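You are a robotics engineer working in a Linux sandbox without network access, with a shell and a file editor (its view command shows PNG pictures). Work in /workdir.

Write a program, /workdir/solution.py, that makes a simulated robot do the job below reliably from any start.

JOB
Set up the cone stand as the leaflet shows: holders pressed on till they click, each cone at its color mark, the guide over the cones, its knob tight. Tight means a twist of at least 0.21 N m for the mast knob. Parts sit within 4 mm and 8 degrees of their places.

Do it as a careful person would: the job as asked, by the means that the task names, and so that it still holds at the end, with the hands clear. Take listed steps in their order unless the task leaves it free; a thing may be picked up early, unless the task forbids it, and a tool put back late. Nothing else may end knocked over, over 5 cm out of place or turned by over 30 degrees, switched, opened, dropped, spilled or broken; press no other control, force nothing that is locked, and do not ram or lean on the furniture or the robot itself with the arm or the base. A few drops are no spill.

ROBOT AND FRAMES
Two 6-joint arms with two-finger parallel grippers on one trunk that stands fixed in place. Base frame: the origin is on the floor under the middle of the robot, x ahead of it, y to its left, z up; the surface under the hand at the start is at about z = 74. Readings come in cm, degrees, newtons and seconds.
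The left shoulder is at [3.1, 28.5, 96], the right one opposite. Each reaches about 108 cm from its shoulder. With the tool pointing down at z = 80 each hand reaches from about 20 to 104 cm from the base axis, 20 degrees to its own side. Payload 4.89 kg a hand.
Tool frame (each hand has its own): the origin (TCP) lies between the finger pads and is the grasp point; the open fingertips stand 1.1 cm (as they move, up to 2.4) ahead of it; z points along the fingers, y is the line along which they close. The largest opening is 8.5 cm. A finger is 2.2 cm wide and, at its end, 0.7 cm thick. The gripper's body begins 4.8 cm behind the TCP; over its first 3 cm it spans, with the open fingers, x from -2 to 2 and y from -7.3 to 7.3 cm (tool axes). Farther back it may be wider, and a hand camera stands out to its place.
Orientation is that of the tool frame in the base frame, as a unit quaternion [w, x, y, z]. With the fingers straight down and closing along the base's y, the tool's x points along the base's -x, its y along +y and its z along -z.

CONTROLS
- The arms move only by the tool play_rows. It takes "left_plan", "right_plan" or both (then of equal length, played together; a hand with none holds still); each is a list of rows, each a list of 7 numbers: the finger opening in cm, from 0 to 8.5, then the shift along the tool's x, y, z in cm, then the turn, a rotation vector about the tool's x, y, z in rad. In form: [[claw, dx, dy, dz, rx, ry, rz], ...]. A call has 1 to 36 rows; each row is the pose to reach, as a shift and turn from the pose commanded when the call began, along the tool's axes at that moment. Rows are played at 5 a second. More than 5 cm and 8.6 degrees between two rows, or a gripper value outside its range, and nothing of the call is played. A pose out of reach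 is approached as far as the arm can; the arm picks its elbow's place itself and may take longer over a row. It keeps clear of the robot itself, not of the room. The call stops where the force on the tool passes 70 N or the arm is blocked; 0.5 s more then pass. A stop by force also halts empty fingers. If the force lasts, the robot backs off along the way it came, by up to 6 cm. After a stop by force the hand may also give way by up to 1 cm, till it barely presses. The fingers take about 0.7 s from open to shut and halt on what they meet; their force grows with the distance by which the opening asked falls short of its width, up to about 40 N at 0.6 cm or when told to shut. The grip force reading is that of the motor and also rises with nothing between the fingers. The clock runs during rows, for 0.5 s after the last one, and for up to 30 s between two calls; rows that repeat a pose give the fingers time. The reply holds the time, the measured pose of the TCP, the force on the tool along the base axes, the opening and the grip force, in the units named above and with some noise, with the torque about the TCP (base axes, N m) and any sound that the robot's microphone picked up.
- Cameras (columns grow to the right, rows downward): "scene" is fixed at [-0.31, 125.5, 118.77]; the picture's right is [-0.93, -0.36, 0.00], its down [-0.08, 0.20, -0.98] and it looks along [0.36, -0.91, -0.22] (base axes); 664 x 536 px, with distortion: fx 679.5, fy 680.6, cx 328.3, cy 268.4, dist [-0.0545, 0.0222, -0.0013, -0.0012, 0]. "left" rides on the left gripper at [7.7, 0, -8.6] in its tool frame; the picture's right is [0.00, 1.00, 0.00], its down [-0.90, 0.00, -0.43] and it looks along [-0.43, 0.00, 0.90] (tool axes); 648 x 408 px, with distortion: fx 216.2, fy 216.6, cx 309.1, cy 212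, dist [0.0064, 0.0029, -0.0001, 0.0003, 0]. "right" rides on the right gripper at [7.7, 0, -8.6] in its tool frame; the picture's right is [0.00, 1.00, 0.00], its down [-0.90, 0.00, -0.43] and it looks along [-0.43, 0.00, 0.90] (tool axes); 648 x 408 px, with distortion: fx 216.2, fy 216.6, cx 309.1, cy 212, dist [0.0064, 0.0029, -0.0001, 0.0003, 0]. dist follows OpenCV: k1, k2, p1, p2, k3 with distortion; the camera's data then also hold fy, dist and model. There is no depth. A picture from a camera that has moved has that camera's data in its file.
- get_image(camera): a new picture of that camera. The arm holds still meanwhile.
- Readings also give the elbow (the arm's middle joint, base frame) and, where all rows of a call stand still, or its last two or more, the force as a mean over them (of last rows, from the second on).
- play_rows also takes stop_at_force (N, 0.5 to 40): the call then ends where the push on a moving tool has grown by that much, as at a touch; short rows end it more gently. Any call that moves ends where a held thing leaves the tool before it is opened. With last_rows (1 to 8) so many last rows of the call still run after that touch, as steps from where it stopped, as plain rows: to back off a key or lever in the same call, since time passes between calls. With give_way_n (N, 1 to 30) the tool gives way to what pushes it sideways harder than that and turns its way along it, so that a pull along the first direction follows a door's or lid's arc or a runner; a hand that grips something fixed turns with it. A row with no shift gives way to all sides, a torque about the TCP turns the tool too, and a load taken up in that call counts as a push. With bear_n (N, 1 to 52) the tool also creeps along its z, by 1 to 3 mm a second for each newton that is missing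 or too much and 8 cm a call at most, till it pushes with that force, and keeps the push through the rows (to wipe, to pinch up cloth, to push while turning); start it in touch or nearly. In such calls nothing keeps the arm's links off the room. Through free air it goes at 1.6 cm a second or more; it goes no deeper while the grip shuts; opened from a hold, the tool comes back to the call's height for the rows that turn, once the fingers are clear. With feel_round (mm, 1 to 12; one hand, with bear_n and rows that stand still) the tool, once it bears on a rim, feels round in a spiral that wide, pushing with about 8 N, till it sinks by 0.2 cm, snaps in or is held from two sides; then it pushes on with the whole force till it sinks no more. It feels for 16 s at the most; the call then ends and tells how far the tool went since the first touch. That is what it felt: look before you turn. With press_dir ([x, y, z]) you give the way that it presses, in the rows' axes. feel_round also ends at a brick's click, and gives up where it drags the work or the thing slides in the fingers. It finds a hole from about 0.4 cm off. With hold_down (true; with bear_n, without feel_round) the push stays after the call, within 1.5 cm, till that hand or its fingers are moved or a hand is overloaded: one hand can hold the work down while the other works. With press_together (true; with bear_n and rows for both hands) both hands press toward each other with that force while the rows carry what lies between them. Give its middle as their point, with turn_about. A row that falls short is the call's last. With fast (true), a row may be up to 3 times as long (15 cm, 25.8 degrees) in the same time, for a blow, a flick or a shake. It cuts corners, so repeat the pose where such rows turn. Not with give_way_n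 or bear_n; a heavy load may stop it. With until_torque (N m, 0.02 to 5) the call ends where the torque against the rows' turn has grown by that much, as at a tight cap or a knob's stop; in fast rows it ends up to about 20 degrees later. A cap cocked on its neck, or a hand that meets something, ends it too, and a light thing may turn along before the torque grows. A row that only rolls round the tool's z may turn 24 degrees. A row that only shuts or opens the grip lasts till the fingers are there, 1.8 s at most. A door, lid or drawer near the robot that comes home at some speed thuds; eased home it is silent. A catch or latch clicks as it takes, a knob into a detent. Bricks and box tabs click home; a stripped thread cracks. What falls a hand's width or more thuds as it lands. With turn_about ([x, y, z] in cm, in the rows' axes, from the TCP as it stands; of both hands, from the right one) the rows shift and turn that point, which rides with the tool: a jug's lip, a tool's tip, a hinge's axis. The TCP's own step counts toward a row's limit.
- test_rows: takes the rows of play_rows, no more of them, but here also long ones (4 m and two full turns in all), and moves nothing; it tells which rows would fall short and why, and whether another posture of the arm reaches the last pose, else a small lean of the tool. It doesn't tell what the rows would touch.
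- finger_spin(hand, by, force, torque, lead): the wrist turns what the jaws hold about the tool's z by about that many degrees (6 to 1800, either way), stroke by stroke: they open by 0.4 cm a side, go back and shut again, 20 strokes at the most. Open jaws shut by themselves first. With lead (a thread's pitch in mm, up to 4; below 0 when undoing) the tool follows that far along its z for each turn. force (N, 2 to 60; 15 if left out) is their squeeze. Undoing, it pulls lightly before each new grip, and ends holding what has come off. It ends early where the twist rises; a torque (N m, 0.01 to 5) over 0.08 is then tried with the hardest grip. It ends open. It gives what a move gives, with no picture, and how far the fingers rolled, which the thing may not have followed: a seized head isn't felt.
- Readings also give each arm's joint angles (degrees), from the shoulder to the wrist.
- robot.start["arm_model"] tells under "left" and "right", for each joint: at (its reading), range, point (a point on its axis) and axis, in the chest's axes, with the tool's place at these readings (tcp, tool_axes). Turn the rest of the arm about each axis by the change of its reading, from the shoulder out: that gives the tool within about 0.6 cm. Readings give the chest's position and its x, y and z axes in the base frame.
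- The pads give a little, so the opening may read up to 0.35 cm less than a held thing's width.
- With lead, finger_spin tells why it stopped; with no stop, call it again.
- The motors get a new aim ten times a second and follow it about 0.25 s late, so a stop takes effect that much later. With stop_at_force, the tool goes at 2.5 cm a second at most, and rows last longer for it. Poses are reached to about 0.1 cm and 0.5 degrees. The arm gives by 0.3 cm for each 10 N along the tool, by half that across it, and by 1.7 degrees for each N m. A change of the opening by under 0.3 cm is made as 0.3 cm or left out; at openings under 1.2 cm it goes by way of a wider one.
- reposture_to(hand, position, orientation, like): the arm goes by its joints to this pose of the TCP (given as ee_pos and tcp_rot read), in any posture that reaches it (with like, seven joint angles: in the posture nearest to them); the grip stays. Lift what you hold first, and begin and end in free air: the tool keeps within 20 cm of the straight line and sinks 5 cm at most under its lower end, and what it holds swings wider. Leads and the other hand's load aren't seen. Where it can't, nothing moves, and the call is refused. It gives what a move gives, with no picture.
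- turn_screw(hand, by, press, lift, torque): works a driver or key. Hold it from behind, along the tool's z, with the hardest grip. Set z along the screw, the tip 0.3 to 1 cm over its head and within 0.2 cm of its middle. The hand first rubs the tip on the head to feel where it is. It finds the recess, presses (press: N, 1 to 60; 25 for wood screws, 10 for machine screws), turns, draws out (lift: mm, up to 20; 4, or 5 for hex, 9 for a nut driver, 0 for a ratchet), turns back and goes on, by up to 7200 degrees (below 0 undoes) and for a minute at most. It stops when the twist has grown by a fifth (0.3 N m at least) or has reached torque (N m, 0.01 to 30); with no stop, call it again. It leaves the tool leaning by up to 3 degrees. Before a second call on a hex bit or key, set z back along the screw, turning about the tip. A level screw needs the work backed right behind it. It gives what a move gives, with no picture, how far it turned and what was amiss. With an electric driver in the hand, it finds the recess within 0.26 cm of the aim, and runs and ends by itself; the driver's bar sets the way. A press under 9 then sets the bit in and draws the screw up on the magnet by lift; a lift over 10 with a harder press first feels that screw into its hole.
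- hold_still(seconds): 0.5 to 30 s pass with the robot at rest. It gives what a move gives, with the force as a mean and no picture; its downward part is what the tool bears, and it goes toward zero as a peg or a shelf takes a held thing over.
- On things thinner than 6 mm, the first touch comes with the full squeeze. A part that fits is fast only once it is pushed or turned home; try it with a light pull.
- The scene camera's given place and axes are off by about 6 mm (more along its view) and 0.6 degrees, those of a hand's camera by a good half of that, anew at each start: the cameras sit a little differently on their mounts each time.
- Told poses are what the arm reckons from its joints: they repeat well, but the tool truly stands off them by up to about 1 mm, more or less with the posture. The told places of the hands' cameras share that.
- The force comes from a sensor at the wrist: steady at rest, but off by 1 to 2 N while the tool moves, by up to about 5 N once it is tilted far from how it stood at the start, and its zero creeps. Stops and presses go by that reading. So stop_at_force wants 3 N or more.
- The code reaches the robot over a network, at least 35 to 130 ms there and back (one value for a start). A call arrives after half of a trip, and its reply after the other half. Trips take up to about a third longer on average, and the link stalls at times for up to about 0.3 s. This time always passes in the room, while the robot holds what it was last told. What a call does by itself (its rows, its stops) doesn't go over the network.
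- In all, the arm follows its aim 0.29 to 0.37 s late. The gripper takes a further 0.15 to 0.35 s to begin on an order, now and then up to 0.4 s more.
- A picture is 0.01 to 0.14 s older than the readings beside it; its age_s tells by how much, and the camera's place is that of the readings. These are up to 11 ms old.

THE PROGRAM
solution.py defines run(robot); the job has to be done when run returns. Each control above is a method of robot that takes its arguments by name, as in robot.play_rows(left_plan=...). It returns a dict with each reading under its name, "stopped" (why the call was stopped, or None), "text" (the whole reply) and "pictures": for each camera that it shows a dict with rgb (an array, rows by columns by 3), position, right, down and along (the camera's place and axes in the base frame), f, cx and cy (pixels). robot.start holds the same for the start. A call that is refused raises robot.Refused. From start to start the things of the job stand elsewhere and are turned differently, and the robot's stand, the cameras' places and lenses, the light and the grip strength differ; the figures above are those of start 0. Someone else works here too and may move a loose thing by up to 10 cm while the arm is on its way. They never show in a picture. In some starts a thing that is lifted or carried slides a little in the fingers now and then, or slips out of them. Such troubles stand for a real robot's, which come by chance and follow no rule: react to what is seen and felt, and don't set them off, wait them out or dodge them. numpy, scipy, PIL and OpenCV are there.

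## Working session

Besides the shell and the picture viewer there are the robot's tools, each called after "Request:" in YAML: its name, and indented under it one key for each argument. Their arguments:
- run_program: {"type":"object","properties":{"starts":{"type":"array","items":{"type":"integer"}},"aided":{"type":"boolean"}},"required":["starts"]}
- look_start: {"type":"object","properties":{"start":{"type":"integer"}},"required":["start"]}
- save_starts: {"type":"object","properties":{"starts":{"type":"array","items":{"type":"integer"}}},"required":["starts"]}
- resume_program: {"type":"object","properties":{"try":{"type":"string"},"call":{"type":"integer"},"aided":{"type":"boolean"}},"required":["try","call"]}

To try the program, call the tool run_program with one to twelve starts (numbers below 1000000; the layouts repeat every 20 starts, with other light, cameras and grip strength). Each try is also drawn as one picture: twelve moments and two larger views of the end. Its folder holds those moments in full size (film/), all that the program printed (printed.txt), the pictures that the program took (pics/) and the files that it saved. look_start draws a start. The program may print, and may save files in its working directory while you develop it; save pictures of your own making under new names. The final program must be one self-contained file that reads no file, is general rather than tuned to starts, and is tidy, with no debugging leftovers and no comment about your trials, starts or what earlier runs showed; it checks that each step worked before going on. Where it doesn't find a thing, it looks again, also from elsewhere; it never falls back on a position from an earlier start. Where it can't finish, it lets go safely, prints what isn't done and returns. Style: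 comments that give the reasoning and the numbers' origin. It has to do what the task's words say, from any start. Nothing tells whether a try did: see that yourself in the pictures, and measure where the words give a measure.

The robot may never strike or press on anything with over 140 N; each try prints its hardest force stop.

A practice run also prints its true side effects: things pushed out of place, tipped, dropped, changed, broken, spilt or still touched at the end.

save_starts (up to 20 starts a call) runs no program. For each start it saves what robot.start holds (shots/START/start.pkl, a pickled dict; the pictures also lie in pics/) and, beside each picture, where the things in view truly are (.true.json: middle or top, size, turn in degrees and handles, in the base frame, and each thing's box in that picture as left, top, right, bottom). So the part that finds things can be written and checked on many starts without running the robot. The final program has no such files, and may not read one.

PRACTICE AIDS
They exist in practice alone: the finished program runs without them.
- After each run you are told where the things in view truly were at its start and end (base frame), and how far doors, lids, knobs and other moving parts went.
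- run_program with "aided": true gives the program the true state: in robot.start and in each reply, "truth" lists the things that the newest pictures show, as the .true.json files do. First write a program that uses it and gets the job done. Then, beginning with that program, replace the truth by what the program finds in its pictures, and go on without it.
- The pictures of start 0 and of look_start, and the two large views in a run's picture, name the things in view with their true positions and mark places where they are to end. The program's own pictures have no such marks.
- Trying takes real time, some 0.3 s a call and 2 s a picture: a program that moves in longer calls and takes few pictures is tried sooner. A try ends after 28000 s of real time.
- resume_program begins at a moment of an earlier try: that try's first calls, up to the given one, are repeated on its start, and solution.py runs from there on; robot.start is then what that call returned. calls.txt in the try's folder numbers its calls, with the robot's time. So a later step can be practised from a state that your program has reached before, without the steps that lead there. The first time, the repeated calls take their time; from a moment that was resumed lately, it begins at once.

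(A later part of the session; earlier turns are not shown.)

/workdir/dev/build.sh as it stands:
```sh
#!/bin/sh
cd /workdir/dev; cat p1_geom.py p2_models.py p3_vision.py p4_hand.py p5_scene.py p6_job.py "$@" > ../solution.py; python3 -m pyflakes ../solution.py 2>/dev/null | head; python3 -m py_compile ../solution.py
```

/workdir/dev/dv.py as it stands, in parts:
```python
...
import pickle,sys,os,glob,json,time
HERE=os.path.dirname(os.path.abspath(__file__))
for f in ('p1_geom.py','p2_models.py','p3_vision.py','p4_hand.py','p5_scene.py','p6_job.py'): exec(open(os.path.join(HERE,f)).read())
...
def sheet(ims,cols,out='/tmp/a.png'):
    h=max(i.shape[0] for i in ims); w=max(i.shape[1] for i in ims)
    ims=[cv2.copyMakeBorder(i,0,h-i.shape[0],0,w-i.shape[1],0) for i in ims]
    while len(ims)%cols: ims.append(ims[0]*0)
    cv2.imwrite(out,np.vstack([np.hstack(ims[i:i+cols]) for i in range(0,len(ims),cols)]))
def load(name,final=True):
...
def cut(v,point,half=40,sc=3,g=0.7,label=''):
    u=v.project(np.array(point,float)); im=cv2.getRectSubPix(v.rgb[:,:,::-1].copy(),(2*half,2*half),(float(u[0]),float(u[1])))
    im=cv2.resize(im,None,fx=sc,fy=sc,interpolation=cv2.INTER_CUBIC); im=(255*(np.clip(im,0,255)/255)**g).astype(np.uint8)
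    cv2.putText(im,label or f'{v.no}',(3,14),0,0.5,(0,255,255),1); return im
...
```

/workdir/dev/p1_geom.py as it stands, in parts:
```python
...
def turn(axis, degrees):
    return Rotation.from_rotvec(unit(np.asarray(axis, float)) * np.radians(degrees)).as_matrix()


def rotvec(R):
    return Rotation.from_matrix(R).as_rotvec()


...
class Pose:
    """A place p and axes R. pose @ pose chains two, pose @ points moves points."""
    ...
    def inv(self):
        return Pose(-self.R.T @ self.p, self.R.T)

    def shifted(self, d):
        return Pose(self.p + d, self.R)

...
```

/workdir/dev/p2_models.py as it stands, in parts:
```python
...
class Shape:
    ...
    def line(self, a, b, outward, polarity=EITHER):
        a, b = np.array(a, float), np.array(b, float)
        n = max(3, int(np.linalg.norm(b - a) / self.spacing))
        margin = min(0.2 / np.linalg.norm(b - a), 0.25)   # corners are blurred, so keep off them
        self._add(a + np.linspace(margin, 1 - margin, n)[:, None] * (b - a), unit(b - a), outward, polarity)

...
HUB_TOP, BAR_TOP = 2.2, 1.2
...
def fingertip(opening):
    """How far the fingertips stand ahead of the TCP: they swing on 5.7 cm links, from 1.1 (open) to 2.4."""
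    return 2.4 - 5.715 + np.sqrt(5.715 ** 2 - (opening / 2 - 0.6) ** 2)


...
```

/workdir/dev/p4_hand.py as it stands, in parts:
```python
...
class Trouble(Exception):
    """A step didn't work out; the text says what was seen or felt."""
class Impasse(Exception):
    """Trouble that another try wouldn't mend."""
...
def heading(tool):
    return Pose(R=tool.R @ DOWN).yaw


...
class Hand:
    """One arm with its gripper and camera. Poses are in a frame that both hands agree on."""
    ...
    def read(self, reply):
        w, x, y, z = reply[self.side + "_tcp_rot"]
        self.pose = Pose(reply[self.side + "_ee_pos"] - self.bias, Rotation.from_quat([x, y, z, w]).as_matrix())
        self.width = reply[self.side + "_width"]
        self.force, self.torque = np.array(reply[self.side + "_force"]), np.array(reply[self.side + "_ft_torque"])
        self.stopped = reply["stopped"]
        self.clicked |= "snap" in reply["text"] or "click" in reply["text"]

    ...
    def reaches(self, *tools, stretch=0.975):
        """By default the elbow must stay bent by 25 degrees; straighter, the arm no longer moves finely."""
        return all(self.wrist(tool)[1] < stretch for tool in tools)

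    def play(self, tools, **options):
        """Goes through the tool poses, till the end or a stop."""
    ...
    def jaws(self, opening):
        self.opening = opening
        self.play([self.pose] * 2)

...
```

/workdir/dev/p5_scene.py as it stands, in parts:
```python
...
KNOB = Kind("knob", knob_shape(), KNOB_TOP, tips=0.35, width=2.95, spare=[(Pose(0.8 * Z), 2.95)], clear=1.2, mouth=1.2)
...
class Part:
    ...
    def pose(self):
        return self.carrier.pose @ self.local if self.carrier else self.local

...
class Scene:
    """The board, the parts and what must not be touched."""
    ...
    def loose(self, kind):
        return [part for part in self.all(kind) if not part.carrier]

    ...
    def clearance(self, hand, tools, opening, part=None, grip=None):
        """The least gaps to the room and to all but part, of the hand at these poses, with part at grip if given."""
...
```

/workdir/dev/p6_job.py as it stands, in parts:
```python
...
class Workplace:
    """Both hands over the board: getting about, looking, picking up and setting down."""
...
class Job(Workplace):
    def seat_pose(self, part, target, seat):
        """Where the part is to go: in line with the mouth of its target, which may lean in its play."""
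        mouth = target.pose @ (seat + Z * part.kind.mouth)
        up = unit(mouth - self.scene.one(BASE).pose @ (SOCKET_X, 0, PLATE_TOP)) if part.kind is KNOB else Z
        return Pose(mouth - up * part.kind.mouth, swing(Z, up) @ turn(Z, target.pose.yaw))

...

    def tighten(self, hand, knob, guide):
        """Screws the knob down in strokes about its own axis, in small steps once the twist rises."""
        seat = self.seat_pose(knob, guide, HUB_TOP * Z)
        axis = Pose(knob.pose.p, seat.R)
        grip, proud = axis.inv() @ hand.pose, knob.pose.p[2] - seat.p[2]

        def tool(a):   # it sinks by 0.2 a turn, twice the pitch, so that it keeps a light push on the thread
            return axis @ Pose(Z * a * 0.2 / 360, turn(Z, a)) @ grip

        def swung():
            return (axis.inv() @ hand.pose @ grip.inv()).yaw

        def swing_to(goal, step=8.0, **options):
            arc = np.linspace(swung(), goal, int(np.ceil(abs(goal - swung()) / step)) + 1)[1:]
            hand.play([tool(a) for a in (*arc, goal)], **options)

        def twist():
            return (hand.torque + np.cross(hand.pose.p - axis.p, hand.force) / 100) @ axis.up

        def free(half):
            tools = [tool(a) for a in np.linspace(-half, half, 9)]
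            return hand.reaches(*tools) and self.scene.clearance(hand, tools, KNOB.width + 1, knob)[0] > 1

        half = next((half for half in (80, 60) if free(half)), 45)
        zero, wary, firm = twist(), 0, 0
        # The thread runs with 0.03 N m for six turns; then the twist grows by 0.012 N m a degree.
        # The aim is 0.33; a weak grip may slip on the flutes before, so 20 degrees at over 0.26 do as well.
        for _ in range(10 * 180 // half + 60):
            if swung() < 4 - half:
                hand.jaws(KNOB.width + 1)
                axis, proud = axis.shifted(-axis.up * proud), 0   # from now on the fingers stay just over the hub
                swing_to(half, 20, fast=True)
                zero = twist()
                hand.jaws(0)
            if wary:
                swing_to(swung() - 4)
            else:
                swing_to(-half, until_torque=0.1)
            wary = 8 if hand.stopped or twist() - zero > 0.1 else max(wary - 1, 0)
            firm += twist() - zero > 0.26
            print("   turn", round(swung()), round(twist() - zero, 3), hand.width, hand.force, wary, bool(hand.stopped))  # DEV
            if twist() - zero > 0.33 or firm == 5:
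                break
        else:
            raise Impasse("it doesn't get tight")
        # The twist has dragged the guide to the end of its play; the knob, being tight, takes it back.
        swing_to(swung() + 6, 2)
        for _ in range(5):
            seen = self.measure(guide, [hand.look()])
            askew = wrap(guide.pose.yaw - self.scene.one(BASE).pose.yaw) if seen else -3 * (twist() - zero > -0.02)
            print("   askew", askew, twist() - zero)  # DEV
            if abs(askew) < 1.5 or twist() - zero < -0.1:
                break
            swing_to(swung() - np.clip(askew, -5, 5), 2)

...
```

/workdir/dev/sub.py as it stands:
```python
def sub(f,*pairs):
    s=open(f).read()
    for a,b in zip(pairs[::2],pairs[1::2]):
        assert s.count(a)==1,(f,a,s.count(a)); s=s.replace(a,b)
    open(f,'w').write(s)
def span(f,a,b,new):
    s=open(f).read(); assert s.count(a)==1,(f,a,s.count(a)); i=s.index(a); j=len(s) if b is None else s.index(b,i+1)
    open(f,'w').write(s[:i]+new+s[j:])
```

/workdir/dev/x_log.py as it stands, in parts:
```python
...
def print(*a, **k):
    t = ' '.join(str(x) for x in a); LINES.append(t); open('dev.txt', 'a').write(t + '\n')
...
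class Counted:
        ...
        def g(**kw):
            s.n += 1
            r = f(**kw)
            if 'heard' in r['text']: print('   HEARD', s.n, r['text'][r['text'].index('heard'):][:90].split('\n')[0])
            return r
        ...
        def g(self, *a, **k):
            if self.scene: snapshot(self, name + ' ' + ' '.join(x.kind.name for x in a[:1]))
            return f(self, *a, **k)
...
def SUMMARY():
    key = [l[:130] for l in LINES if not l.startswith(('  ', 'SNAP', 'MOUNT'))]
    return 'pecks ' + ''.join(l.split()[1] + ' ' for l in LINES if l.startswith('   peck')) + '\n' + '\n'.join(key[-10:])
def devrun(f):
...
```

```bash
cd /workdir/runs/025_start14; grep -v "   turn" dev.txt | sed -n '/MOUNT rod/,$p' | cut -c1-220; grep "   turn" dev.txt | tail -12; for s in 9 12; do grep -E "   turn|askew" ../024_start$s/dev.txt | tail -14; grep -c "   turn" ../024_start$s/dev.txt; done
```

```text
MOUNT rod [ 66.879 -36.479  74.854]
   track rod 0.86 [ 66.927 -36.435  74.853] 1.2 0.1 74
   plan 0.16 False
   pick rod right heading 1 lean 0 tool tilt 0
   track rod 0.82 [ 66.851 -36.501  74.865] 0.3 0.4 74
   track rod 0.82 [ 66.861 -36.495  74.868] 0.2 0.3 76
   HEARD 318 heard: thud
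Trouble with the rod: stopped in row 10 (right hand): the held thing left the tool.
SNAP free_hands  call 318 cpu 43
   track base 0.77 [60.985 -6.54  74.875] 0.2 0.0 80
   stock rod 0 0.75 [ 67.31  -23.253  74.853] 0 0 [0.75 0.34] 80
SNAP mount rod call 330 cpu 46
MOUNT rod [ 67.31  -23.253  74.853]
   track rod 0.88 [ 67.283 -23.279  74.853] 1.5 0.3 81
   plan 0.16 False
   pick rod right heading 1 lean 0 tool tilt 0
   track rod 0.85 [ 67.271 -23.292  74.861] 0.9 0.2 81
   track rod 0.75 [ 67.358 -23.297  74.867] 0.4 0.1 83
   grip rod 0 0.84 pad [0.015 0.004 0.002] foot [ 0.025 -0.02   0.002] rot [0.101 0.044 0.025] w 1.2 87
   grip rod 0.1 0.86 pad [-0.185 -0.001  0.106] foot [ 0.421 -0.036  0.094] rot [0.153 2.561 0.285] w 1.2 87
   measure base 0.72 moved [ 0.019 -0.001 -0.01 ] top [61.004 -6.538 82.465] yaw 0.4 tilt 0.0 87
   measure mast 0.87 moved [-0.033 -0.03  -0.004] top [67.328 -6.519 90.47 ] yaw -0.4 tilt 0.1 87
   peck 0 sunk 0.97 off [0.022 0.041] [-0.4 -0.2 -1.2] None
   press 20 left [ 0.181  0.114 -0.045] [-1.4 -0.7 20.8] False
   measure base 0.74 moved [-0.002 -0.007 -0.003] top [61.001 -6.544 82.462] yaw 0.3 tilt 0.0 88
   measure mast 0.94 moved [ 0.027  0.03  -0.005] top [67.321 -6.516 90.463] yaw 0.3 tilt 0.2 88
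   measure rod 0.72 moved [-0.003  0.032 -0.001] top [ 67.391  -6.492 103.012] yaw -0.5 tilt 0.2 88
SNAP mount guide call 360 cpu 47
MOUNT guide [50.155 -6.556 75.89 ]
   track guide 0.95 [50.139 -6.569 75.888] 0.4 0.0 89
   plan 0.55 False
   pick guide right heading 0 lean 0 tool tilt 0
   track guide 0.86 [50.193 -6.553 75.877] 0.3 0.0 89
   track guide 0.9 [50.176 -6.546 75.897] 0.3 0.0 91
   grip guide 0 0.85 pad [ 0.007  0.006 -0.005] foot [ 0.007  0.013 -0.005] rot [-0.28   0.012  0.095] w 2.79 95
   grip guide 0.1 0.85 pad [ 0.01   0.008 -0.009] foot [ 0.01   0.015 -0.009] rot [-0.277  0.023  0.109] w 2.79 95
   measure base 0.61 moved [ 0.054  0.043 -0.008] top [61.055 -6.502 82.454] yaw 0.6 tilt 0.0 95
   measure mast 0.73 moved [ 0.023 -0.058 -0.001] top [67.343 -6.502 90.454] yaw -0.9 tilt 0.4 95
   measure rod 0.85 moved [ 0.007 -0.013  0.011] top [ 67.39   -6.482 103.014] yaw -0.9 tilt 0.1 95
   peck 0 sunk 1.04 off [ 0.023 -0.042] [-0.3 -0.3 -1.3] None
   press 8 left [0.059 0.016 0.047] [-0.6 -0.3  7.7] False
   measure base 0.73 moved [-0.046 -0.049 -0.002] top [61.009 -6.552 82.452] yaw 0.3 tilt 0.0 96
   measure guide 0.92 moved [-0.655  0.08   0.021] top [ 66.563  -6.493 101.83 ] yaw 0.4 tilt 3.2 96
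SNAP mount knob call 393 cpu 50
MOUNT knob [ 41.69  -26.537  74.851]
   track knob 0.93 [ 41.728 -26.524  74.85 ] 0.2 0.0 97
   plan 0.55 False
   pick knob right heading 0 lean 0 tool tilt 0
   track knob 0.78 [ 41.763 -26.518  74.857] 0.2 0.0 97
   track knob 0.38 [ 43.241 -28.112  74.857] 0.2 0.0 99
Trouble with the knob: it lies otherwise than it seemed from afar.
SNAP free_hands  call 404 cpu 51
   track knob 0.85 [ 45.144 -30.654  74.839] 0.2 0.0 102
SNAP mount knob call 417 cpu 52
MOUNT knob [ 45.144 -30.654  74.839]
   track knob 0.97 [ 45.123 -30.673  74.837] 0.2 0.0 103
   plan 0.55 False
   pick knob right heading 0 lean 0 tool tilt 0
   track knob 0.82 [ 45.137 -30.673  74.855] 0.2 0.0 103
   track knob 0.73 [ 45.184 -30.615  74.857] 0.2 0.0 105
   grip knob 0 0.89 pad [-0.006  0.005 -0.006] foot [-0.006  0.002 -0.006] rot [ 0.112  0.009 -0.012] w 2.96 109
   grip knob 0.1 0.88 pad [ 0.025  0.005 -0.049] foot [ 0.04   0.002 -0.048] rot [ 0.114  0.606 -0.027] w 2.96 109
   measure base 0.71 moved [ 0.013  0.017 -0.012] top [61.022 -6.534 82.441] yaw 0.4 tilt 0.0 109
   measure mast 0.72 moved [-0.049  0.013  0.005] top [67.091 -6.52  90.444] yaw -0.6 tilt 1.1 109
   measure rod 0.84 moved [-0.019  0.013 -0.013] top [ 66.581  -6.512 102.981] yaw -0.1 tilt 2.0 109
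   measure guide 0.9 moved [ 0.639 -0.057  0.033] top [ 66.57   -6.496 101.81 ] yaw 0.3 tilt 3.0 109
   peck 0 sunk 0.58 off [0.046 0.108] [-0.3 -0.8  0.2] stop
   measure base 0.59 moved [ 0.018  0.007 -0.003] top [61.04  -6.527 82.437] yaw 0.6 tilt 0.0 110
   measure mast 0.79 moved [ 0.091  0.032 -0.006] top [67.033 -6.491 90.43 ] yaw -0.4 tilt 1.8 110
   measure rod 0.92 moved [ 0.048 -0.035  0.003] top [ 66.713  -6.31  102.974] yaw -1.4 tilt 1.8 110
   measure guide 0.86 moved [-0.128 -0.085 -0.012] top [ 66.663  -6.425 101.794] yaw -3.1 tilt 0.1 110
   askew -3.729405972428765 0.042222512946212196
   measure base 0.65 moved [ 0.148  0.002 -0.002] top [61.188 -6.524 82.436] yaw 0.0 tilt 0.0 111
   measure mast 0.8 moved [-0.12   0.131  0.   ] top [67.052 -6.372 90.428] yaw -1.1 tilt 1.8 111
   measure rod 0.85 moved [-0.004  0.038 -0.003] top [ 66.461  -6.288 102.96 ] yaw 1.3 tilt 2.6 111
   measure guide 0.87 moved [0.108 0.098 0.007] top [ 66.56   -6.28  101.786] yaw 0.3 tilt 0.6 111
   askew 0.32856755603688725 -0.007231995276111623
   measure base 0.67 moved [-0.176 -0.002 -0.003] top [61.011 -6.526 82.432] yaw 0.6 tilt 0.0 112
   measure mast 0.71 moved [ 0.108 -0.158  0.001] top [67.209 -6.374 90.43 ] yaw -0.7 tilt 1.0 112
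   measure rod 0.75 moved [-0.055 -0.039  0.001] top [ 66.435  -6.568 102.958] yaw 0.3 tilt 3.0 112
   measure guide 0.93 moved [ 0.064  0.041 -0.009] top [ 66.582  -6.477 101.774] yaw -0.3 tilt 1.5 112
   measure knob 0.78 moved [-0.012  0.045  0.006] top [ 66.504  -6.439 103.609] yaw -0.3 tilt 2.1 112
DONE
   turn -80 0.021 3.0 [ 2.  -0.1  4. ] 0 False
   turn -80 0.023 2.93 [ 0.6 -0.6 -2.8] 0 False
   turn -80 0.041 2.96 [ 0.7 -0.6  4.1] 0 False
   turn 57 0.008 3.0 [-0.4 -0.7 -1.9] 8 True
   turn 53 0.102 3.0 [-0.2  0.1 -5.5] 8 False
   turn 49 0.129 3.0 [-0.6 -0.3 -5.3] 8 False
   turn 45 0.144 3.0 [ 0.1  0.  -4.5] 8 False
   turn 41 0.173 3.0 [ 0.2  0.  -3.2] 8 False
   turn 37 0.222 3.0 [ 0.2  0.5 -0.7] 8 False
   turn 33 0.275 3.0 [ 1.  -0.4 -1.4] 8 False
   turn 29 0.317 3.0 [1.1 0.  0.9] 8 False
   turn 25 0.346 3.0 [ 1.5 -0.1 -1.2] 8 False
   turn -77 0.059 3.0 [ 1.1  1.6 -1. ] 6 False
   turn 76 0.034 2.92 [-0.3 -0.3  1.6] 5 False
   turn 72 0.043 2.92 [-0.8  0.1  2.6] 4 False
   turn 68 0.037 2.92 [ 0.  -0.3  4.1] 3 False
   turn 64 0.039 2.92 [-0.5  0.2  4.7] 2 False
   turn 60 0.045 2.92 [-0.1 -0.5  6.2] 1 False
   turn 56 0.035 2.92 [-0.3 -0.4  8. ] 0 False
   turn -80 0.034 2.88 [ 1.2 -0.5  7.7] 0 False
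   turn 77 0.104 2.96 [ 1.  -0.2 -1. ] 8 True
   turn 73 0.268 2.96 [ 0.8  0.9 -6.5] 8 False
   turn 69 0.423 2.96 [-0.3  1.5 -8.2] 8 False
   askew -7.7383558671781145 0.19412900903275146
   askew -3.259354679645071 0.0524158438003048
   askew -0.5999095944119119 -0.0030668502909183618
32
   turn -10 0.035 2.89 [ 0.2  0.1 -0.1] 3 False
   turn -15 0.05 2.89 [ 0.5 -0.2  2.7] 2 False
   turn -18 0.071 2.89 [0.  0.2 0.4] 1 False
   turn -23 0.064 2.89 [1.1 0.2 0.7] 0 False
   turn -28 0.031 2.89 [-0.2 -0.2  0.5] 8 True
   turn -31 0.164 2.89 [ 0.8 -0.5 -2. ] 8 False
   turn -35 0.236 2.89 [ 0.4 -0.6 -2.3] 8 False
   turn -39 0.265 2.89 [ 0.6 -1.9 -2.9] 8 False
   turn -43 0.266 2.89 [-0.1 -0.5 -2.3] 8 False
   turn -47 0.292 2.89 [ 1.  -0.8 -2.2] 8 False
   turn -51 0.291 2.89 [ 0.1 -1.4  0.3] 8 False
   turn -55 0.309 2.89 [-0.1 -1.2  0.5] 8 False
   askew -5.468373715695378 0.0402793896757601
   askew -0.7485547465919637 -0.057327158564991786
44
```

View /workdir/runs/025_start14/film.png

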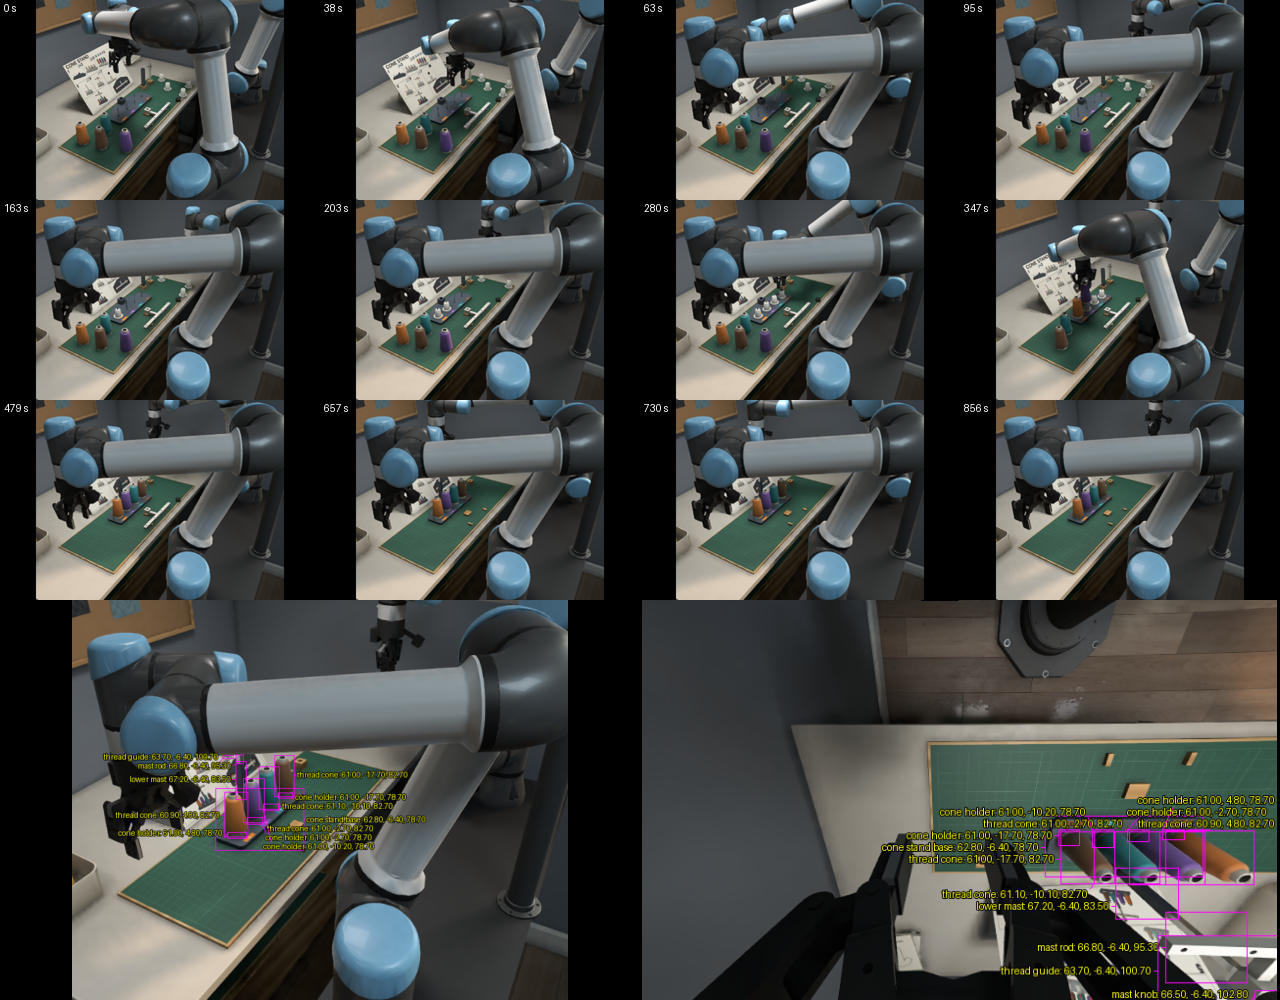

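```bash
cd /workdir/runs; for s in 024_start9 024_start12; do echo == $s; sed -n '/MOUNT knob/,$p' $s/dev.txt | cut -c1-170; done; ls 024_start9; cat 024_start9/printed.txt | head -20
```

```text
== 024_start9
MOUNT knob [ 60.286 -22.094  74.908]
   track knob 0.89 [ 60.291 -22.086  74.907] -1.1 0.0 110
   plan 0.87 False
   pick knob right heading -1 lean 0 tool tilt 0
   track knob 0.8 [ 60.299 -22.076  74.907] -1.1 0.0 110
   track knob 0.66 [ 60.297 -22.124  74.905] -1.1 0.0 112
   grip knob 0 0.8 pad [-0.003  0.008  0.003] foot [-0.003  0.009  0.003] rot [-0.037  0.01   0.013] w 3.0 116
   grip knob 0.1 0.84 pad [-0.05   0.014  0.055] foot [-0.011  0.013  0.053] rot [ 0.029  1.631 -0.005] w 3.0 116
   measure base 0.67 moved [-0.026  0.056 -0.005] top [70.702 -1.613 82.44 ] yaw -1.0 tilt 0.1 116
   measure mast 0.71 moved [-0.054 -0.    -0.003] top [76.789 -1.691 90.44 ] yaw -1.0 tilt 0.9 116
   measure rod 0.81 moved [-0.009  0.021 -0.026] top [ 76.22   -1.677 102.98 ] yaw -1.6 tilt 2.2 116
   measure guide 0.87 moved [ 0.668 -0.176  0.089] top [ 76.233  -1.621 101.854] yaw -1.0 tilt 3.0 116
   peck 0 sunk 0.52 off [ 0.014 -0.051] [ 0.6 -0.3 -0.3] stop
   turn -80 0.016 3.0 [ 0.7  0.  -0.4] 0 False
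   turn -80 0.009 2.88 [2.2 0.6 1.7] 0 False
   turn -80 0.035 2.96 [ 2.1  0.7 -0.3] 0 False
   turn -80 0.026 2.96 [2.9 0.  1.1] 0 False
   turn -80 0.025 2.88 [2.3 0.2 1.4] 0 False
   turn -80 0.036 3.0 [2.4 0.7 2.9] 0 False
   turn -80 0.025 2.92 [ 1.7 -1.   1.9] 0 False
   turn -80 0.039 2.96 [0.4 0.7 4.4] 0 False
   turn -21 0.01 3.0 [-0.2  0.1 -0.8] 8 True
   turn -25 0.042 3.0 [ 0.6  0.2 -3.9] 7 False
   turn -29 0.055 3.0 [ 1.1  1.2 -2.9] 6 False
   turn -33 0.046 3.0 [ 2.   1.8 -3.5] 5 False
   turn -37 0.042 3.0 [ 1.8  0.9 -0.8] 4 False
   turn -41 0.042 3.0 [2.2 0.3 1.2] 3 False
   turn -45 0.033 3.0 [2.4 0.7 0.9] 2 False
   turn -49 0.034 3.0 [ 1.9  0.7 -3. ] 1 False
   turn -53 0.025 3.0 [ 1.2  1.2 -2.8] 0 False
   turn -62 0.0 3.0 [ 0.4  0.2 -1.6] 8 True
   turn -66 0.047 3.0 [ 0.7 -0.3 -1.3] 7 False
   turn -69 0.118 3.0 [ 1.4  1.  -3.5] 8 False
   turn -73 0.096 3.0 [ 1.4  1.4 -3.8] 7 False
   turn -77 0.059 3.0 [ 1.1  1.6 -1. ] 6 False
   turn 76 0.034 2.92 [-0.3 -0.3  1.6] 5 False
   turn 72 0.043 2.92 [-0.8  0.1  2.6] 4 False
   turn 68 0.037 2.92 [ 0.  -0.3  4.1] 3 False
   turn 64 0.039 2.92 [-0.5  0.2  4.7] 2 False
   turn 60 0.045 2.92 [-0.1 -0.5  6.2] 1 False
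   turn 56 0.035 2.92 [-0.3 -0.4  8. ] 0 False
   turn -80 0.034 2.88 [ 1.2 -0.5  7.7] 0 False
   turn 77 0.104 2.96 [ 1.  -0.2 -1. ] 8 True
   turn 73 0.268 2.96 [ 0.8  0.9 -6.5] 8 False
   turn 69 0.423 2.96 [-0.3  1.5 -8.2] 8 False
   measure base 0.83 moved [-0.018 -0.011 -0.004] top [70.684 -1.625 82.436] yaw -0.9 tilt 0.1 117
   measure mast 0.7 moved [0.09  0.003 0.001] top [76.847 -1.697 90.438] yaw -3.0 tilt 1.0 117
   measure rod 0.66 moved [ 0.033 -0.055  0.   ] top [ 76.409  -1.459 102.979] yaw -6.9 tilt 2.0 117
   measure guide 0.53 moved [-0.194 -0.111 -0.062] top [ 76.303  -1.511 101.793] yaw -8.6 tilt 1.7 117
   askew -7.7383558671781145 0.19412900903275146
   measure base 0.7 moved [ 0.057 -0.016 -0.005] top [70.741 -1.641 82.431] yaw -1.0 tilt 0.1 118
   measure mast 0.61 moved [-0.105  0.015 -0.001] top [76.787 -1.726 90.432] yaw -2.7 tilt 1.0 118
   measure rod 0.65 moved [ 0.012 -0.012  0.   ] top [ 76.194  -1.536 102.967] yaw -3.2 tilt 2.6 118
   measure guide 0.52 moved [-0.007  0.069  0.005] top [ 76.12   -1.532 101.785] yaw -4.3 tilt 1.6 118
   askew -3.259354679645071 0.0524158438003048
   measure base 0.66 moved [-0.01   0.023 -0.003] top [70.731 -1.618 82.428] yaw -1.0 tilt 0.1 119
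   measure mast 0.7 moved [-0.006 -0.044  0.001] top [76.705 -1.846 90.429] yaw -4.2 tilt 1.3 119
   measure rod 0.68 moved [ 0.118 -0.006  0.   ] top [ 75.996  -1.991 102.953] yaw -3.1 tilt 3.4 119
   measure guide 0.53 moved [ 0.214  0.244 -0.001] top [ 76.166  -1.691 101.769] yaw -1.6 tilt 1.6 119
   askew -0.5999095944119119 -0.0030668502909183618
   measure base 0.64 moved [0.012 0.013 0.001] top [70.743 -1.605 82.429] yaw -1.4 tilt 0.1 120
   measure mast 0.7 moved [ 0.022  0.027 -0.   ] top [76.707 -2.061 90.425] yaw -4.3 tilt 1.9 120
   measure rod 0.51 moved [-0.213  0.051 -0.003] top [ 76.12   -2.56  102.953] yaw -3.9 tilt 3.1 120
   measure guide 0.5 moved [-0.019  0.071 -0.015] top [ 76.166  -2.276 101.752] yaw -3.0 tilt 4.7 120
   measure knob 0.42 moved [ 0.024 -0.021 -0.002] top [ 76.099  -2.423 103.543] yaw 86.9 tilt 5.0 120
   measure base 0.72 moved [-0.051 -0.015 -0.   ] top [70.692 -1.62  82.428] yaw -1.0 tilt 0.1 122
   measure mast 0.77 moved [ 0.014 -0.051 -0.   ] top [76.734 -1.771 90.429] yaw -2.9 tilt 1.2 122
   measure rod 0.75 moved [ 0.081 -0.015  0.   ] top [ 76.201  -1.644 102.966] yaw -1.8 tilt 2.2 122
   measure guide 0.81 moved [-0.018 -0.352  0.033] top [ 76.219  -1.661 101.787] yaw -1.1 tilt 2.7 122
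   measure knob 0.68 moved [0.098 0.082 0.022] top [ 76.27   -1.556 103.607] yaw 88.9 tilt 2.7 122
DONE
== 024_start12
MOUNT knob [43.726 -6.515 74.895]
   track knob 0.89 [43.727 -6.501 74.894] 0.1 0.0 90
   plan 0.68 False
   pick knob left heading 0 lean 0 tool tilt 0
   track knob 0.76 [43.771 -6.471 74.889] 0.1 0.0 90
   track knob 0.76 [43.814 -6.491 74.887] 0.1 0.0 92
   grip knob 0 0.82 pad [-0.001  0.009 -0.001] foot [-0.     0.009 -0.001] rot [ 0.021  0.013 -0.026] w 2.96 96
   grip knob 0.1 0.88 pad [ 0.069  0.014 -0.096] foot [ 0.117  0.014 -0.094] rot [ 0.001  1.985 -0.069] w 2.96 96
   measure base 0.72 moved [-0.015  0.013 -0.008] top [61.181 11.004 82.448] yaw 0.3 tilt 0.1 96
   measure mast 0.75 moved [-0.014  0.05   0.004] top [67.242 11.031 90.447] yaw 0.1 tilt 1.0 96
   measure rod 0.86 moved [ 0.022 -0.007 -0.019] top [ 66.666  11.014 102.984] yaw -0.3 tilt 2.3 96
   measure guide 0.86 moved [ 0.804 -0.046  0.123] top [ 66.732  11.031 101.88 ] yaw 0.2 tilt 3.3 96
   peck 0 sunk 0.62 off [0.041 0.001] [-0.4  0.   1.3] stop
   turn -80 0.022 2.96 [1.8 0.5 0.6] 0 False
   turn -80 0.021 2.89 [1.3 0.3 0.2] 0 False
   turn -80 0.028 2.99 [ 1.6 -0.6  0.1] 0 False
   turn -80 0.033 2.91 [ 0.6 -0.4  4.7] 0 False
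   turn -80 0.027 2.96 [ 1.2 -0.1 -0.4] 0 False
   turn -80 0.027 2.99 [ 1.1 -0.2  2.8] 0 False
   turn -80 0.022 2.83 [ 1.7 -0.2  3. ] 0 False
   turn -80 0.04 2.99 [ 1.3 -0.4  0.3] 0 False
   turn -80 0.028 2.96 [ 1.3 -0.1  5.7] 0 False
   turn -80 0.043 2.89 [0.4 0.3 0.4] 0 False
   turn -80 0.026 2.99 [1.3 0.  6.3] 0 False
   turn 73 -0.056 2.91 [ 1.4 -0.4  0.8] 8 True
   turn 70 -0.009 2.91 [ 0.8 -1.  -1.4] 7 False
   turn 66 0.1 2.91 [ 0.  -0.5 -2. ] 8 False
   turn 62 0.157 2.89 [ 1.4 -1.3 -4.5] 8 False
   turn 58 0.082 2.89 [ 1.9 -1.  -3.6] 7 False
   turn 54 0.106 2.89 [ 0.7 -0.5 -0.9] 8 False
   turn 50 0.138 2.89 [ 1.7 -1.3 -0.4] 8 False
   turn 46 0.18 2.89 [ 1.9 -1.4 -0.2] 8 False
   turn 42 0.174 2.89 [ 1.9 -2.   1. ] 8 False
   turn 38 0.196 2.89 [ 2.1 -1.7 -0.4] 8 False
   turn 34 0.169 2.89 [ 1.2 -1.5 -0.5] 8 False
   turn 30 0.185 2.89 [ 2.2 -1.7 -0.4] 8 False
   turn 26 0.183 2.89 [ 2.6 -2.1 -0.1] 8 False
   turn 22 0.208 2.89 [ 1.1 -1.4  0.8] 8 False
   turn 18 0.218 2.89 [ 1.5 -1.6 -1.1] 8 False
   turn 14 0.239 2.89 [ 2.8 -1.7  0. ] 8 False
   turn 10 0.134 2.89 [ 2.2 -1.6  0.1] 8 False
   turn 6 0.046 2.89 [ 1.4 -1.3  0.1] 7 False
   turn 2 0.026 2.89 [ 0.7 -0.6 -0.4] 6 False
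   turn -3 0.029 2.89 [ 1.5  0.  -2.2] 5 False
   turn -7 0.036 2.89 [ 1.6  0.3 -2.1] 4 False
   turn -10 0.035 2.89 [ 0.2  0.1 -0.1] 3 False
   turn -15 0.05 2.89 [ 0.5 -0.2  2.7] 2 False
   turn -18 0.071 2.89 [0.  0.2 0.4] 1 False
   turn -23 0.064 2.89 [1.1 0.2 0.7] 0 False
   turn -28 0.031 2.89 [-0.2 -0.2  0.5] 8 True
   turn -31 0.164 2.89 [ 0.8 -0.5 -2. ] 8 False
   turn -35 0.236 2.89 [ 0.4 -0.6 -2.3] 8 False
   turn -39 0.265 2.89 [ 0.6 -1.9 -2.9] 8 False
   turn -43 0.266 2.89 [-0.1 -0.5 -2.3] 8 False
   turn -47 0.292 2.89 [ 1.  -0.8 -2.2] 8 False
   turn -51 0.291 2.89 [ 0.1 -1.4  0.3] 8 False
   turn -55 0.309 2.89 [-0.1 -1.2  0.5] 8 False
   measure base 0.62 moved [ 0.093 -0.059 -0.007] top [61.274 10.945 82.441] yaw 0.2 tilt 0.1 97
   measure mast 0.84 moved [ 0.034  0.052 -0.007] top [67.296 11.09  90.431] yaw -0.9 tilt 1.3 97
   measure rod 0.9 moved [0.05  0.024 0.001] top [ 66.852  10.854 102.97 ] yaw -2.3 tilt 2.2 97
   measure guide 0.79 moved [-0.193  0.055 -0.082] top [ 66.839  10.955 101.788] yaw -5.3 tilt 0.5 97
   askew -5.468373715695378 0.0402793896757601
   measure base 0.58 moved [-0.092  0.026 -0.004] top [61.182 10.97  82.437] yaw 0.4 tilt 0.1 98
   measure mast 0.86 moved [ 0.018 -0.003 -0.   ] top [67.252 11.069 90.428] yaw -0.7 tilt 1.2 98
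   measure rod 0.88 moved [-0.022 -0.003 -0.001] top [ 66.77   10.976 102.966] yaw 0.9 tilt 2.1 98
   measure guide 0.81 moved [ 0.048 -0.039 -0.003] top [ 66.802  11.015 101.78 ] yaw -0.4 tilt 0.1 98
   askew -0.7485547465919637 -0.057327158564991786
   measure base 0.74 moved [-0.055  0.035 -0.004] top [61.126 11.004 82.433] yaw 0.4 tilt 0.1 99
   measure mast 0.82 moved [-0.02  -0.067  0.001] top [67.227 11.043 90.427] yaw -0.9 tilt 1.0 99
   measure rod 0.86 moved [0.029 0.016 0.001] top [ 66.989  10.799 102.971] yaw 0.4 tilt 1.6 99
   measure guide 0.84 moved [-0.149  0.191  0.018] top [ 66.736  11.061 101.802] yaw 0.0 tilt 2.3 99
   measure knob 0.76 moved [ 0.059 -0.037  0.007] top [ 66.746  10.994 103.607] yaw 0.2 tilt 1.8 99
DONE
calls.txt
dev.txt
film
film.png
log.pkl
pics
printed.txt
snap_143.pkl
snap_173.pkl
snap_199.pkl
snap_226.pkl
snap_253.pkl
snap_279.pkl
snap_292.pkl
snap_305.pkl
snap_330.pkl
snap_355.pkl
snap_383.pkl
snap_413.pkl
snap_445.pkl
snap_67.pkl
snap_80.pkl
snap_93.pkl
solution.py
pecks 0 0 0 0 0 0 0 0 0 0 0 0 
Trouble with the holder: stopped in row 8 (right hand): the held thing left the tool.
Trouble with the cone: stopped in row 6 (left hand): the held thing left the tool.
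DONE
```

```bash
cd /workdir/runs; for s in 025_start2 025_start5 025_start13 025_start14 024_start6 024_start8 024_start10 024_start11; do echo == $s; grep -E "   turn" $s/dev.txt | awk '{printf "%s:%s ", $2,$3}'; echo; grep "measure knob" $s/dev.txt | cut -c1-140; done
```

```text
== 025_start2
-80:0.014 -80:0.037 -80:0.013 -80:0.026 -80:0.047 -80:0.033 -80:0.011 -80:0.036 -80:0.022 -80:0.016 -80:0.043 -80:0.032 -80:0.039 -80:0.051 53:0.031 49:0.098 45:0.125 41:0.147 37:0.077 33:0.166 29:0.209 25:0.248 21:0.288 17:0.314 13:0.378 
   measure knob 0.84 moved [0.006 0.019 0.008] top [ 76.793  13.147 103.639] yaw 0.1 tilt 1.5 98
== 025_start5
-80:0.016 -80:0.012 -80:0.041 -80:0.058 -80:0.033 -80:0.011 -80:0.075 -80:0.042 -80:0.023 -80:0.039 -80:0.042 -80:0.056 -80:0.027 -80:0.034 53:0.01 50:0.127 46:0.163 42:0.197 38:0.218 34:0.128 30:0.109 26:0.216 22:0.257 18:0.284 14:0.389 
   measure knob 0.73 moved [0.002 0.023 0.001] top [ 66.456  12.654 103.613] yaw -2.0 tilt 1.7 98
== 025_start13
-80:0.014 -80:0.031 -80:0.033 -80:0.037 -80:0.012 -80:0.023 -80:-0.001 -80:0.016 -80:0.026 -80:0.022 -80:0.017 -80:0.014 -80:0.027 -80:0.023 53:0.031 49:0.13 45:0.134 41:0.175 37:0.228 33:0.271 29:0.308 25:0.384 
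   measure knob 0.8 moved [-0.01   0.022  0.007] top [ 76.367   9.5   103.625] yaw -0.9 tilt 1.8 99
== 025_start14
-80:0.014 -80:0.021 -80:0.03 -80:0.022 -80:0.032 -80:0.027 -80:0.03 -80:0.029 -80:0.029 -80:0.037 -80:0.048 -80:0.021 -80:0.023 -80:0.041 57:0.008 53:0.102 49:0.129 45:0.144 41:0.173 37:0.222 33:0.275 29:0.317 25:0.346 
   measure knob 0.78 moved [-0.012  0.045  0.006] top [ 66.504  -6.439 103.609] yaw -0.3 tilt 2.1 112
== 024_start6
-60:0.027 -60:0.026 -60:0.019 -60:-0.008 -60:0.018 -60:0.02 -60:0.002 -60:0.017 -60:0.038 -60:-0.001 -60:-0.01 -60:0.039 -60:-0.01 -60:0.02 -60:0.02 -60:0.019 -60:0.028 -60:0.026 -32:-0.077 -36:-0.0 -40:0.101 -43:0.142 -47:0.174 -51:0.237 -55:0.169 -59:0.121 56:0.121 52:0.226 48:0.184 44:0.055 41:0.231 37:0.329 33:0.349 
   measure knob 0.75 moved [-0.006  0.031 -0.001] top [ 81.8    -3.954 103.658] yaw -1.1 tilt 1.4 100
== 024_start8
-80:0.013 -80:0.036 -80:0.031 -80:0.029 -80:0.023 -80:0.029 -80:0.027 -80:0.035 -80:0.042 -80:0.027 -80:0.029 -80:0.035 -80:0.049 -80:0.031 59:0.014 55:0.131 51:0.149 47:0.187 44:0.233 40:0.229 36:0.21 31:0.152 27:0.088 24:0.229 20:0.304 16:0.345 
   measure knob 0.71 moved [0.013 0.016 0.009] top [ 67.089   3.56  103.665] yaw -0.3 tilt 1.3 107
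== 024_start10
-45:0.019 -45:0.029 -45:0.017 -45:0.041 -45:0.02 -45:0.038 -45:0.019 -45:0.002 -45:0.019 -45:0.05 -45:0.017 -45:0.032 -45:0.028 -45:0.009 -45:0.019 -45:0.031 -45:0.01 -45:-0.0 -45:0.019 -45:0.006 -45:0.018 -45:0.022 -45:-0.003 -45:0.012 -43:-0.007 41:0.086 37:0.116 33:0.175 29:0.184 25:0.229 21:0.292 17:0.321 13:0.26 9:0.217 5:0.15 1:0.099 -3:0.248 -7:0.357 
   measure knob 0.8 moved [-0.019  0.018  0.008] top [ 81.473   0.08  103.767] yaw -0.2 tilt 1.3 99
== 024_start11
-80:0.009 -80:0.011 -80:0.043 -80:0.017 -80:0.035 -80:0.024 -80:0.024 -80:0.02 -80:0.035 -80:0.026 -80:0.037 -80:0.015 -80:0.029 -80:0.036 46:-0.009 42:0.053 38:0.15 34:0.174 30:0.196 27:0.254 22:0.304 19:0.379 
   measure knob 0.78 moved [-0.003  0.022  0.009] top [ 76.592   5.351 103.562] yaw -0.6 tilt 1.0 99
```

```bash
cd /workdir/dev; cat > /tmp/q1.py <<'E'
exec(open('/workdir/dev/dv.py').read().replace("os.path.dirname(os.path.abspath(__file__))","'/workdir/dev'"))
ims=[]
for run in ['024_start9','024_start12','024_start8','025_start14','025_start2','025_start5','024_start6','024_start10','024_start11','025_start13']:
    V=load(run); idx=[i for i,v in enumerate(V) if v.tag.startswith('tighten')]
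    for i in idx[:1]:
        v=V[i]; g=[p for n,p,h in v.parts if n=='guide'][0]
        tip=v.tool@(0,0,fingertip(v.width)); q=g.inv()@tip
        print(run,i,'tip',tip,'in guide',q-[0,0,HUB_TOP],'w',v.width,'head',round(heading(v.tool)),'tilt',round(180-v.tool.tilt,1))
        if len(ims)<6: ims.append(cut(v,tip,45,4,0.6,run+f' {i}'))
sheet(ims,3)
E
python3 /tmp/q1.py; tail -30 ../runs/024_start9/calls.txt | cut -c1-200
```

```text
024_start9 117 tip [ 76.352  -1.689 102.225] in guide [ 0.139 -0.066  0.364] w 2.96 head 74 tilt 2.4
024_start12 97 tip [ 66.729  11.061 102.105] in guide [0.01  0.03  0.225] w 2.89 head -50 tilt 2.5
024_start8 105 tip [ 67.042   3.496 102.261] in guide [-0.05   0.019  0.33 ] w 2.83 head 20 tilt 2.1
025_start14 110 tip [ 66.556  -6.472 102.129] in guide [0.003 0.023 0.319] w 3.0 head 31 tilt 1.9
025_start2 96 tip [ 76.605  13.071 102.19 ] in guide [-0.051 -0.025  0.332] w 2.83 head 20 tilt 2.3
025_start5 96 tip [ 66.456  12.583 102.241] in guide [-0.023 -0.015  0.381] w 2.84 head 19 tilt 2.3
024_start6 98 tip [ 81.901  -3.887 102.437] in guide [0.1   0.103 0.526] w 2.84 head 39 tilt 12.0
024_start10 97 tip [ 81.654  -0.018 102.551] in guide [0.205 0.032 0.517] w 2.84 head 14 tilt 12.0
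024_start11 97 tip [ 76.639   5.39  102.178] in guide [ 0.082 -0.011  0.352] w 2.94 head 24 tilt 2.2
025_start13 97 tip [ 76.393   9.464 102.146] in guide [-0.018 -0.115  0.297] w 2.91 head 31 tilt 2.3
527 816.9 s play_rows
528 817.9 s play_rows
529 819.0 s play_rows
530 820.1 s play_rows
531 821.1 s play_rows
532 822.2 s play_rows
533 826.5 s play_rows
534 828.1 s play_rows
535 830.8 s play_rows
536 832.3 s play_rows
537 833.3 s play_rows
538 834.4 s play_rows
539 835.4 s play_rows
540 836.9 s play_rows
541 837.0 s get_image
542 838.9 s play_rows
543 839.0 s get_image
544 840.8 s play_rows
545 840.9 s get_image
546 842.9 s play_rows
547 844.4 s play_rows
548 844.5 s get_image
549 848.1 s play_rows
550 849.1 s play_rows
551 849.2 s get_image
552 850.7 s play_rows
553 851.8 s play_rows
554 851.8 s get_image
555 856.8 s play_rows
556 857.9 s play_rows
```

View /tmp/a.png

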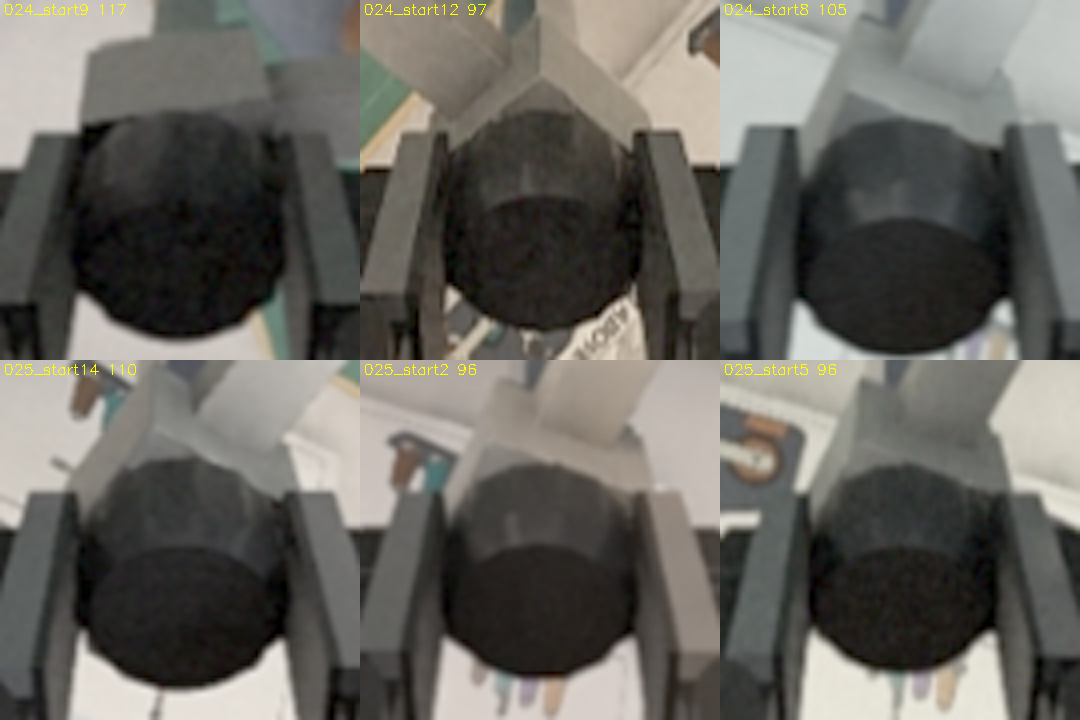

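```bash
cd /workdir/dev; cat > /tmp/e.py <<'E'
import sys; sys.path.insert(0,'/workdir/dev')
from sub import *
span('p6_job.py','    def tighten(self, hand, knob, guide):',"        # The twist has dragged the guide",'''    def tighten(self, hand, knob, guide):
        """Screws the knob down in strokes about its own axis, in small steps once the twist rises."""
        seat = self.seat_pose(knob, guide, HUB_TOP * Z)
        axis = Pose(knob.pose.p, seat.R)
        grip = axis.inv() @ hand.pose

        def tool(a):
            return axis @ Pose(R=turn(Z, a)) @ grip

        def swung():
            return (axis.inv() @ hand.pose @ grip.inv()).yaw

        def swing_to(goal, step=8.0, **options):
            """From the height it has, the tool sinks by 0.2 a turn, twice the pitch: that keeps a light push on the thread."""
            start, height = swung(), (hand.pose.p - tool(0).p) @ axis.up if hand.opening == 0 else 0
            arc = np.linspace(start, goal, int(np.ceil(abs(goal - start) / step)) + 1)[1:]
            lead = 0.2 / 360 if hand.opening == 0 else 0
            hand.play([tool(a).shifted(axis.up * (height + lead * (a - start))) for a in (*arc, goal)], **options)
            return start - swung()

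        def twist():
            return (hand.torque + np.cross(hand.pose.p - axis.p, hand.force) / 100) @ axis.up

        def free(half):
            tools = [tool(a) for a in np.linspace(-half, half, 9)]
            return hand.reaches(*tools) and self.scene.clearance(hand, tools, KNOB.width + 1, knob)[0] > 1

        half = next((half for half in (80, 60) if free(half)), 45)
        # For the later grips the fingertips stay 0.7 over the hub: lower, they would rub on its corners.
        heights = [0.7 - KNOB.tips, 0.95 - KNOB.tips]
        zero, turned, wary, firm, anew = twist(), 0, 0, 0, False
        # The thread runs with 0.03 N m for 6.3 turns; then the twist grows by 0.012 N m a degree.
        # The aim is 0.33; a weak grip may slip on the flutes before, so 20 degrees at over 0.26 do as well.
        for _ in range(10 * 180 // half + 80):
            if anew or swung() < 4 - half:
                hand.jaws(KNOB.width + 1)
                axis = axis.shifted(axis.up * ((seat.p - axis.p) @ axis.up + heights[0]))
                swing_to(half, 20, fast=True)
                zero, anew = twist(), False
                hand.jaws(0)
            turned += swing_to(swung() - 4) if wary else swing_to(-half, until_torque=0.1)
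            wary = 8 if hand.stopped or twist() - zero > 0.1 else max(wary - 1, 0)
            firm += twist() - zero > 0.26
            print("   turn", round(swung()), round(twist() - zero, 3), hand.width, hand.force, wary, bool(hand.stopped), round(turned), "tip", round((seat.inv() @ hand.pose @ (0, 0, fingertip(hand.width)))[2], 2))  # DEV
            if twist() - zero > 0.33 or firm == 5:
                if turned > 6.1 * 360 or len(heights) == 1:
                    break
                heights, firm, anew = heights[1:], 0, True   # too early: a higher grip tells whether it was the hub
        else:
            raise Impasse("it doesn't get tight")
''')
E
python3 /tmp/e.py
cat > x_drop.py <<'E'
# ---- DEV: drops of my own making, to exercise the recovery
DROPS = dict(holder=1, cone=1, mast=1, rod=1, guide=1, knob=1)
SEED = 0
_S = {}
_pick0 = Workplace.pick
def _pick(self, part, views, hand, *a):
    hand.drop_in = None
    _pick0(self, part, views, hand, *a)
    if 'rng' not in _S: _S['rng'] = np.random.default_rng([SEED, int(abs(self.scene.board.p[1]) * 1000)])
    rng, name = _S['rng'], part.kind.name
    left = len(self.scene.loose(part.kind)) + 1
    if part.home.tilt < 20 and DROPS.get(name, 0) > 0 and rng.random() < DROPS[name] / left:
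        hand.drop_in = int(rng.integers(2, {'holder': 16, 'cone': 18, 'mast': 14, 'rod': 22, 'guide': 24, 'knob': 30}[name])); hand.drop_name = name
Workplace.pick = _pick
_move0 = Hand.move
def _move(self, goal, step=3.5):
    n = getattr(self, 'drop_in', None)
    if n is not None and self.opening == 0:
        tools = line(self.pose, goal, step) + [goal]
        if n < len(tools):
            steps = [self.pose.inv() @ t for t in (tools + [goal] * 3)[:n + 3]]
            rows = [[float(v) for v in (0 if k < n else self.width + 0.9, *s.p, *rotvec(s.R))] for k, s in enumerate(steps)]
            self.read(self.robot.play_rows(**{self.side + "_plan": rows})); self.jaws(0)
            self.drop_in = None; DROPS[self.drop_name] -= 1
            raise Trouble(f'DROPPED at {np.round(self.pose.p)}')
        self.drop_in -= len(tools)
    _move0(self, goal, step)
Hand.move = _move
_feel0 = Hand.feel
def _feel(self, *a):
    self.drop_in = None; _feel0(self, *a)
Hand.feel = _feel
E
cat >> x_log.py <<'E'
_ts = Scene.take_stock
def _take_stock(self, kinds, regions, doubts=4):
    t = time.process_time(); lost = [p.kind.name for p in self.parts if p.lost and p.kind in kinds]
    r = _ts(self, kinds, regions, doubts)
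    if lost: print('   take_stock', lost[:3], r, round(time.process_time() - t), 's')
    if time.process_time() > 900: raise Impasse('DEV cpu limit')
    return r
Scene.take_stock = _take_stock
E
sed -i 's/key\[-10:\]/key[-16:]/' x_log.py
./build.sh x_log.py x_drop.py
```

```text
(no output)
```

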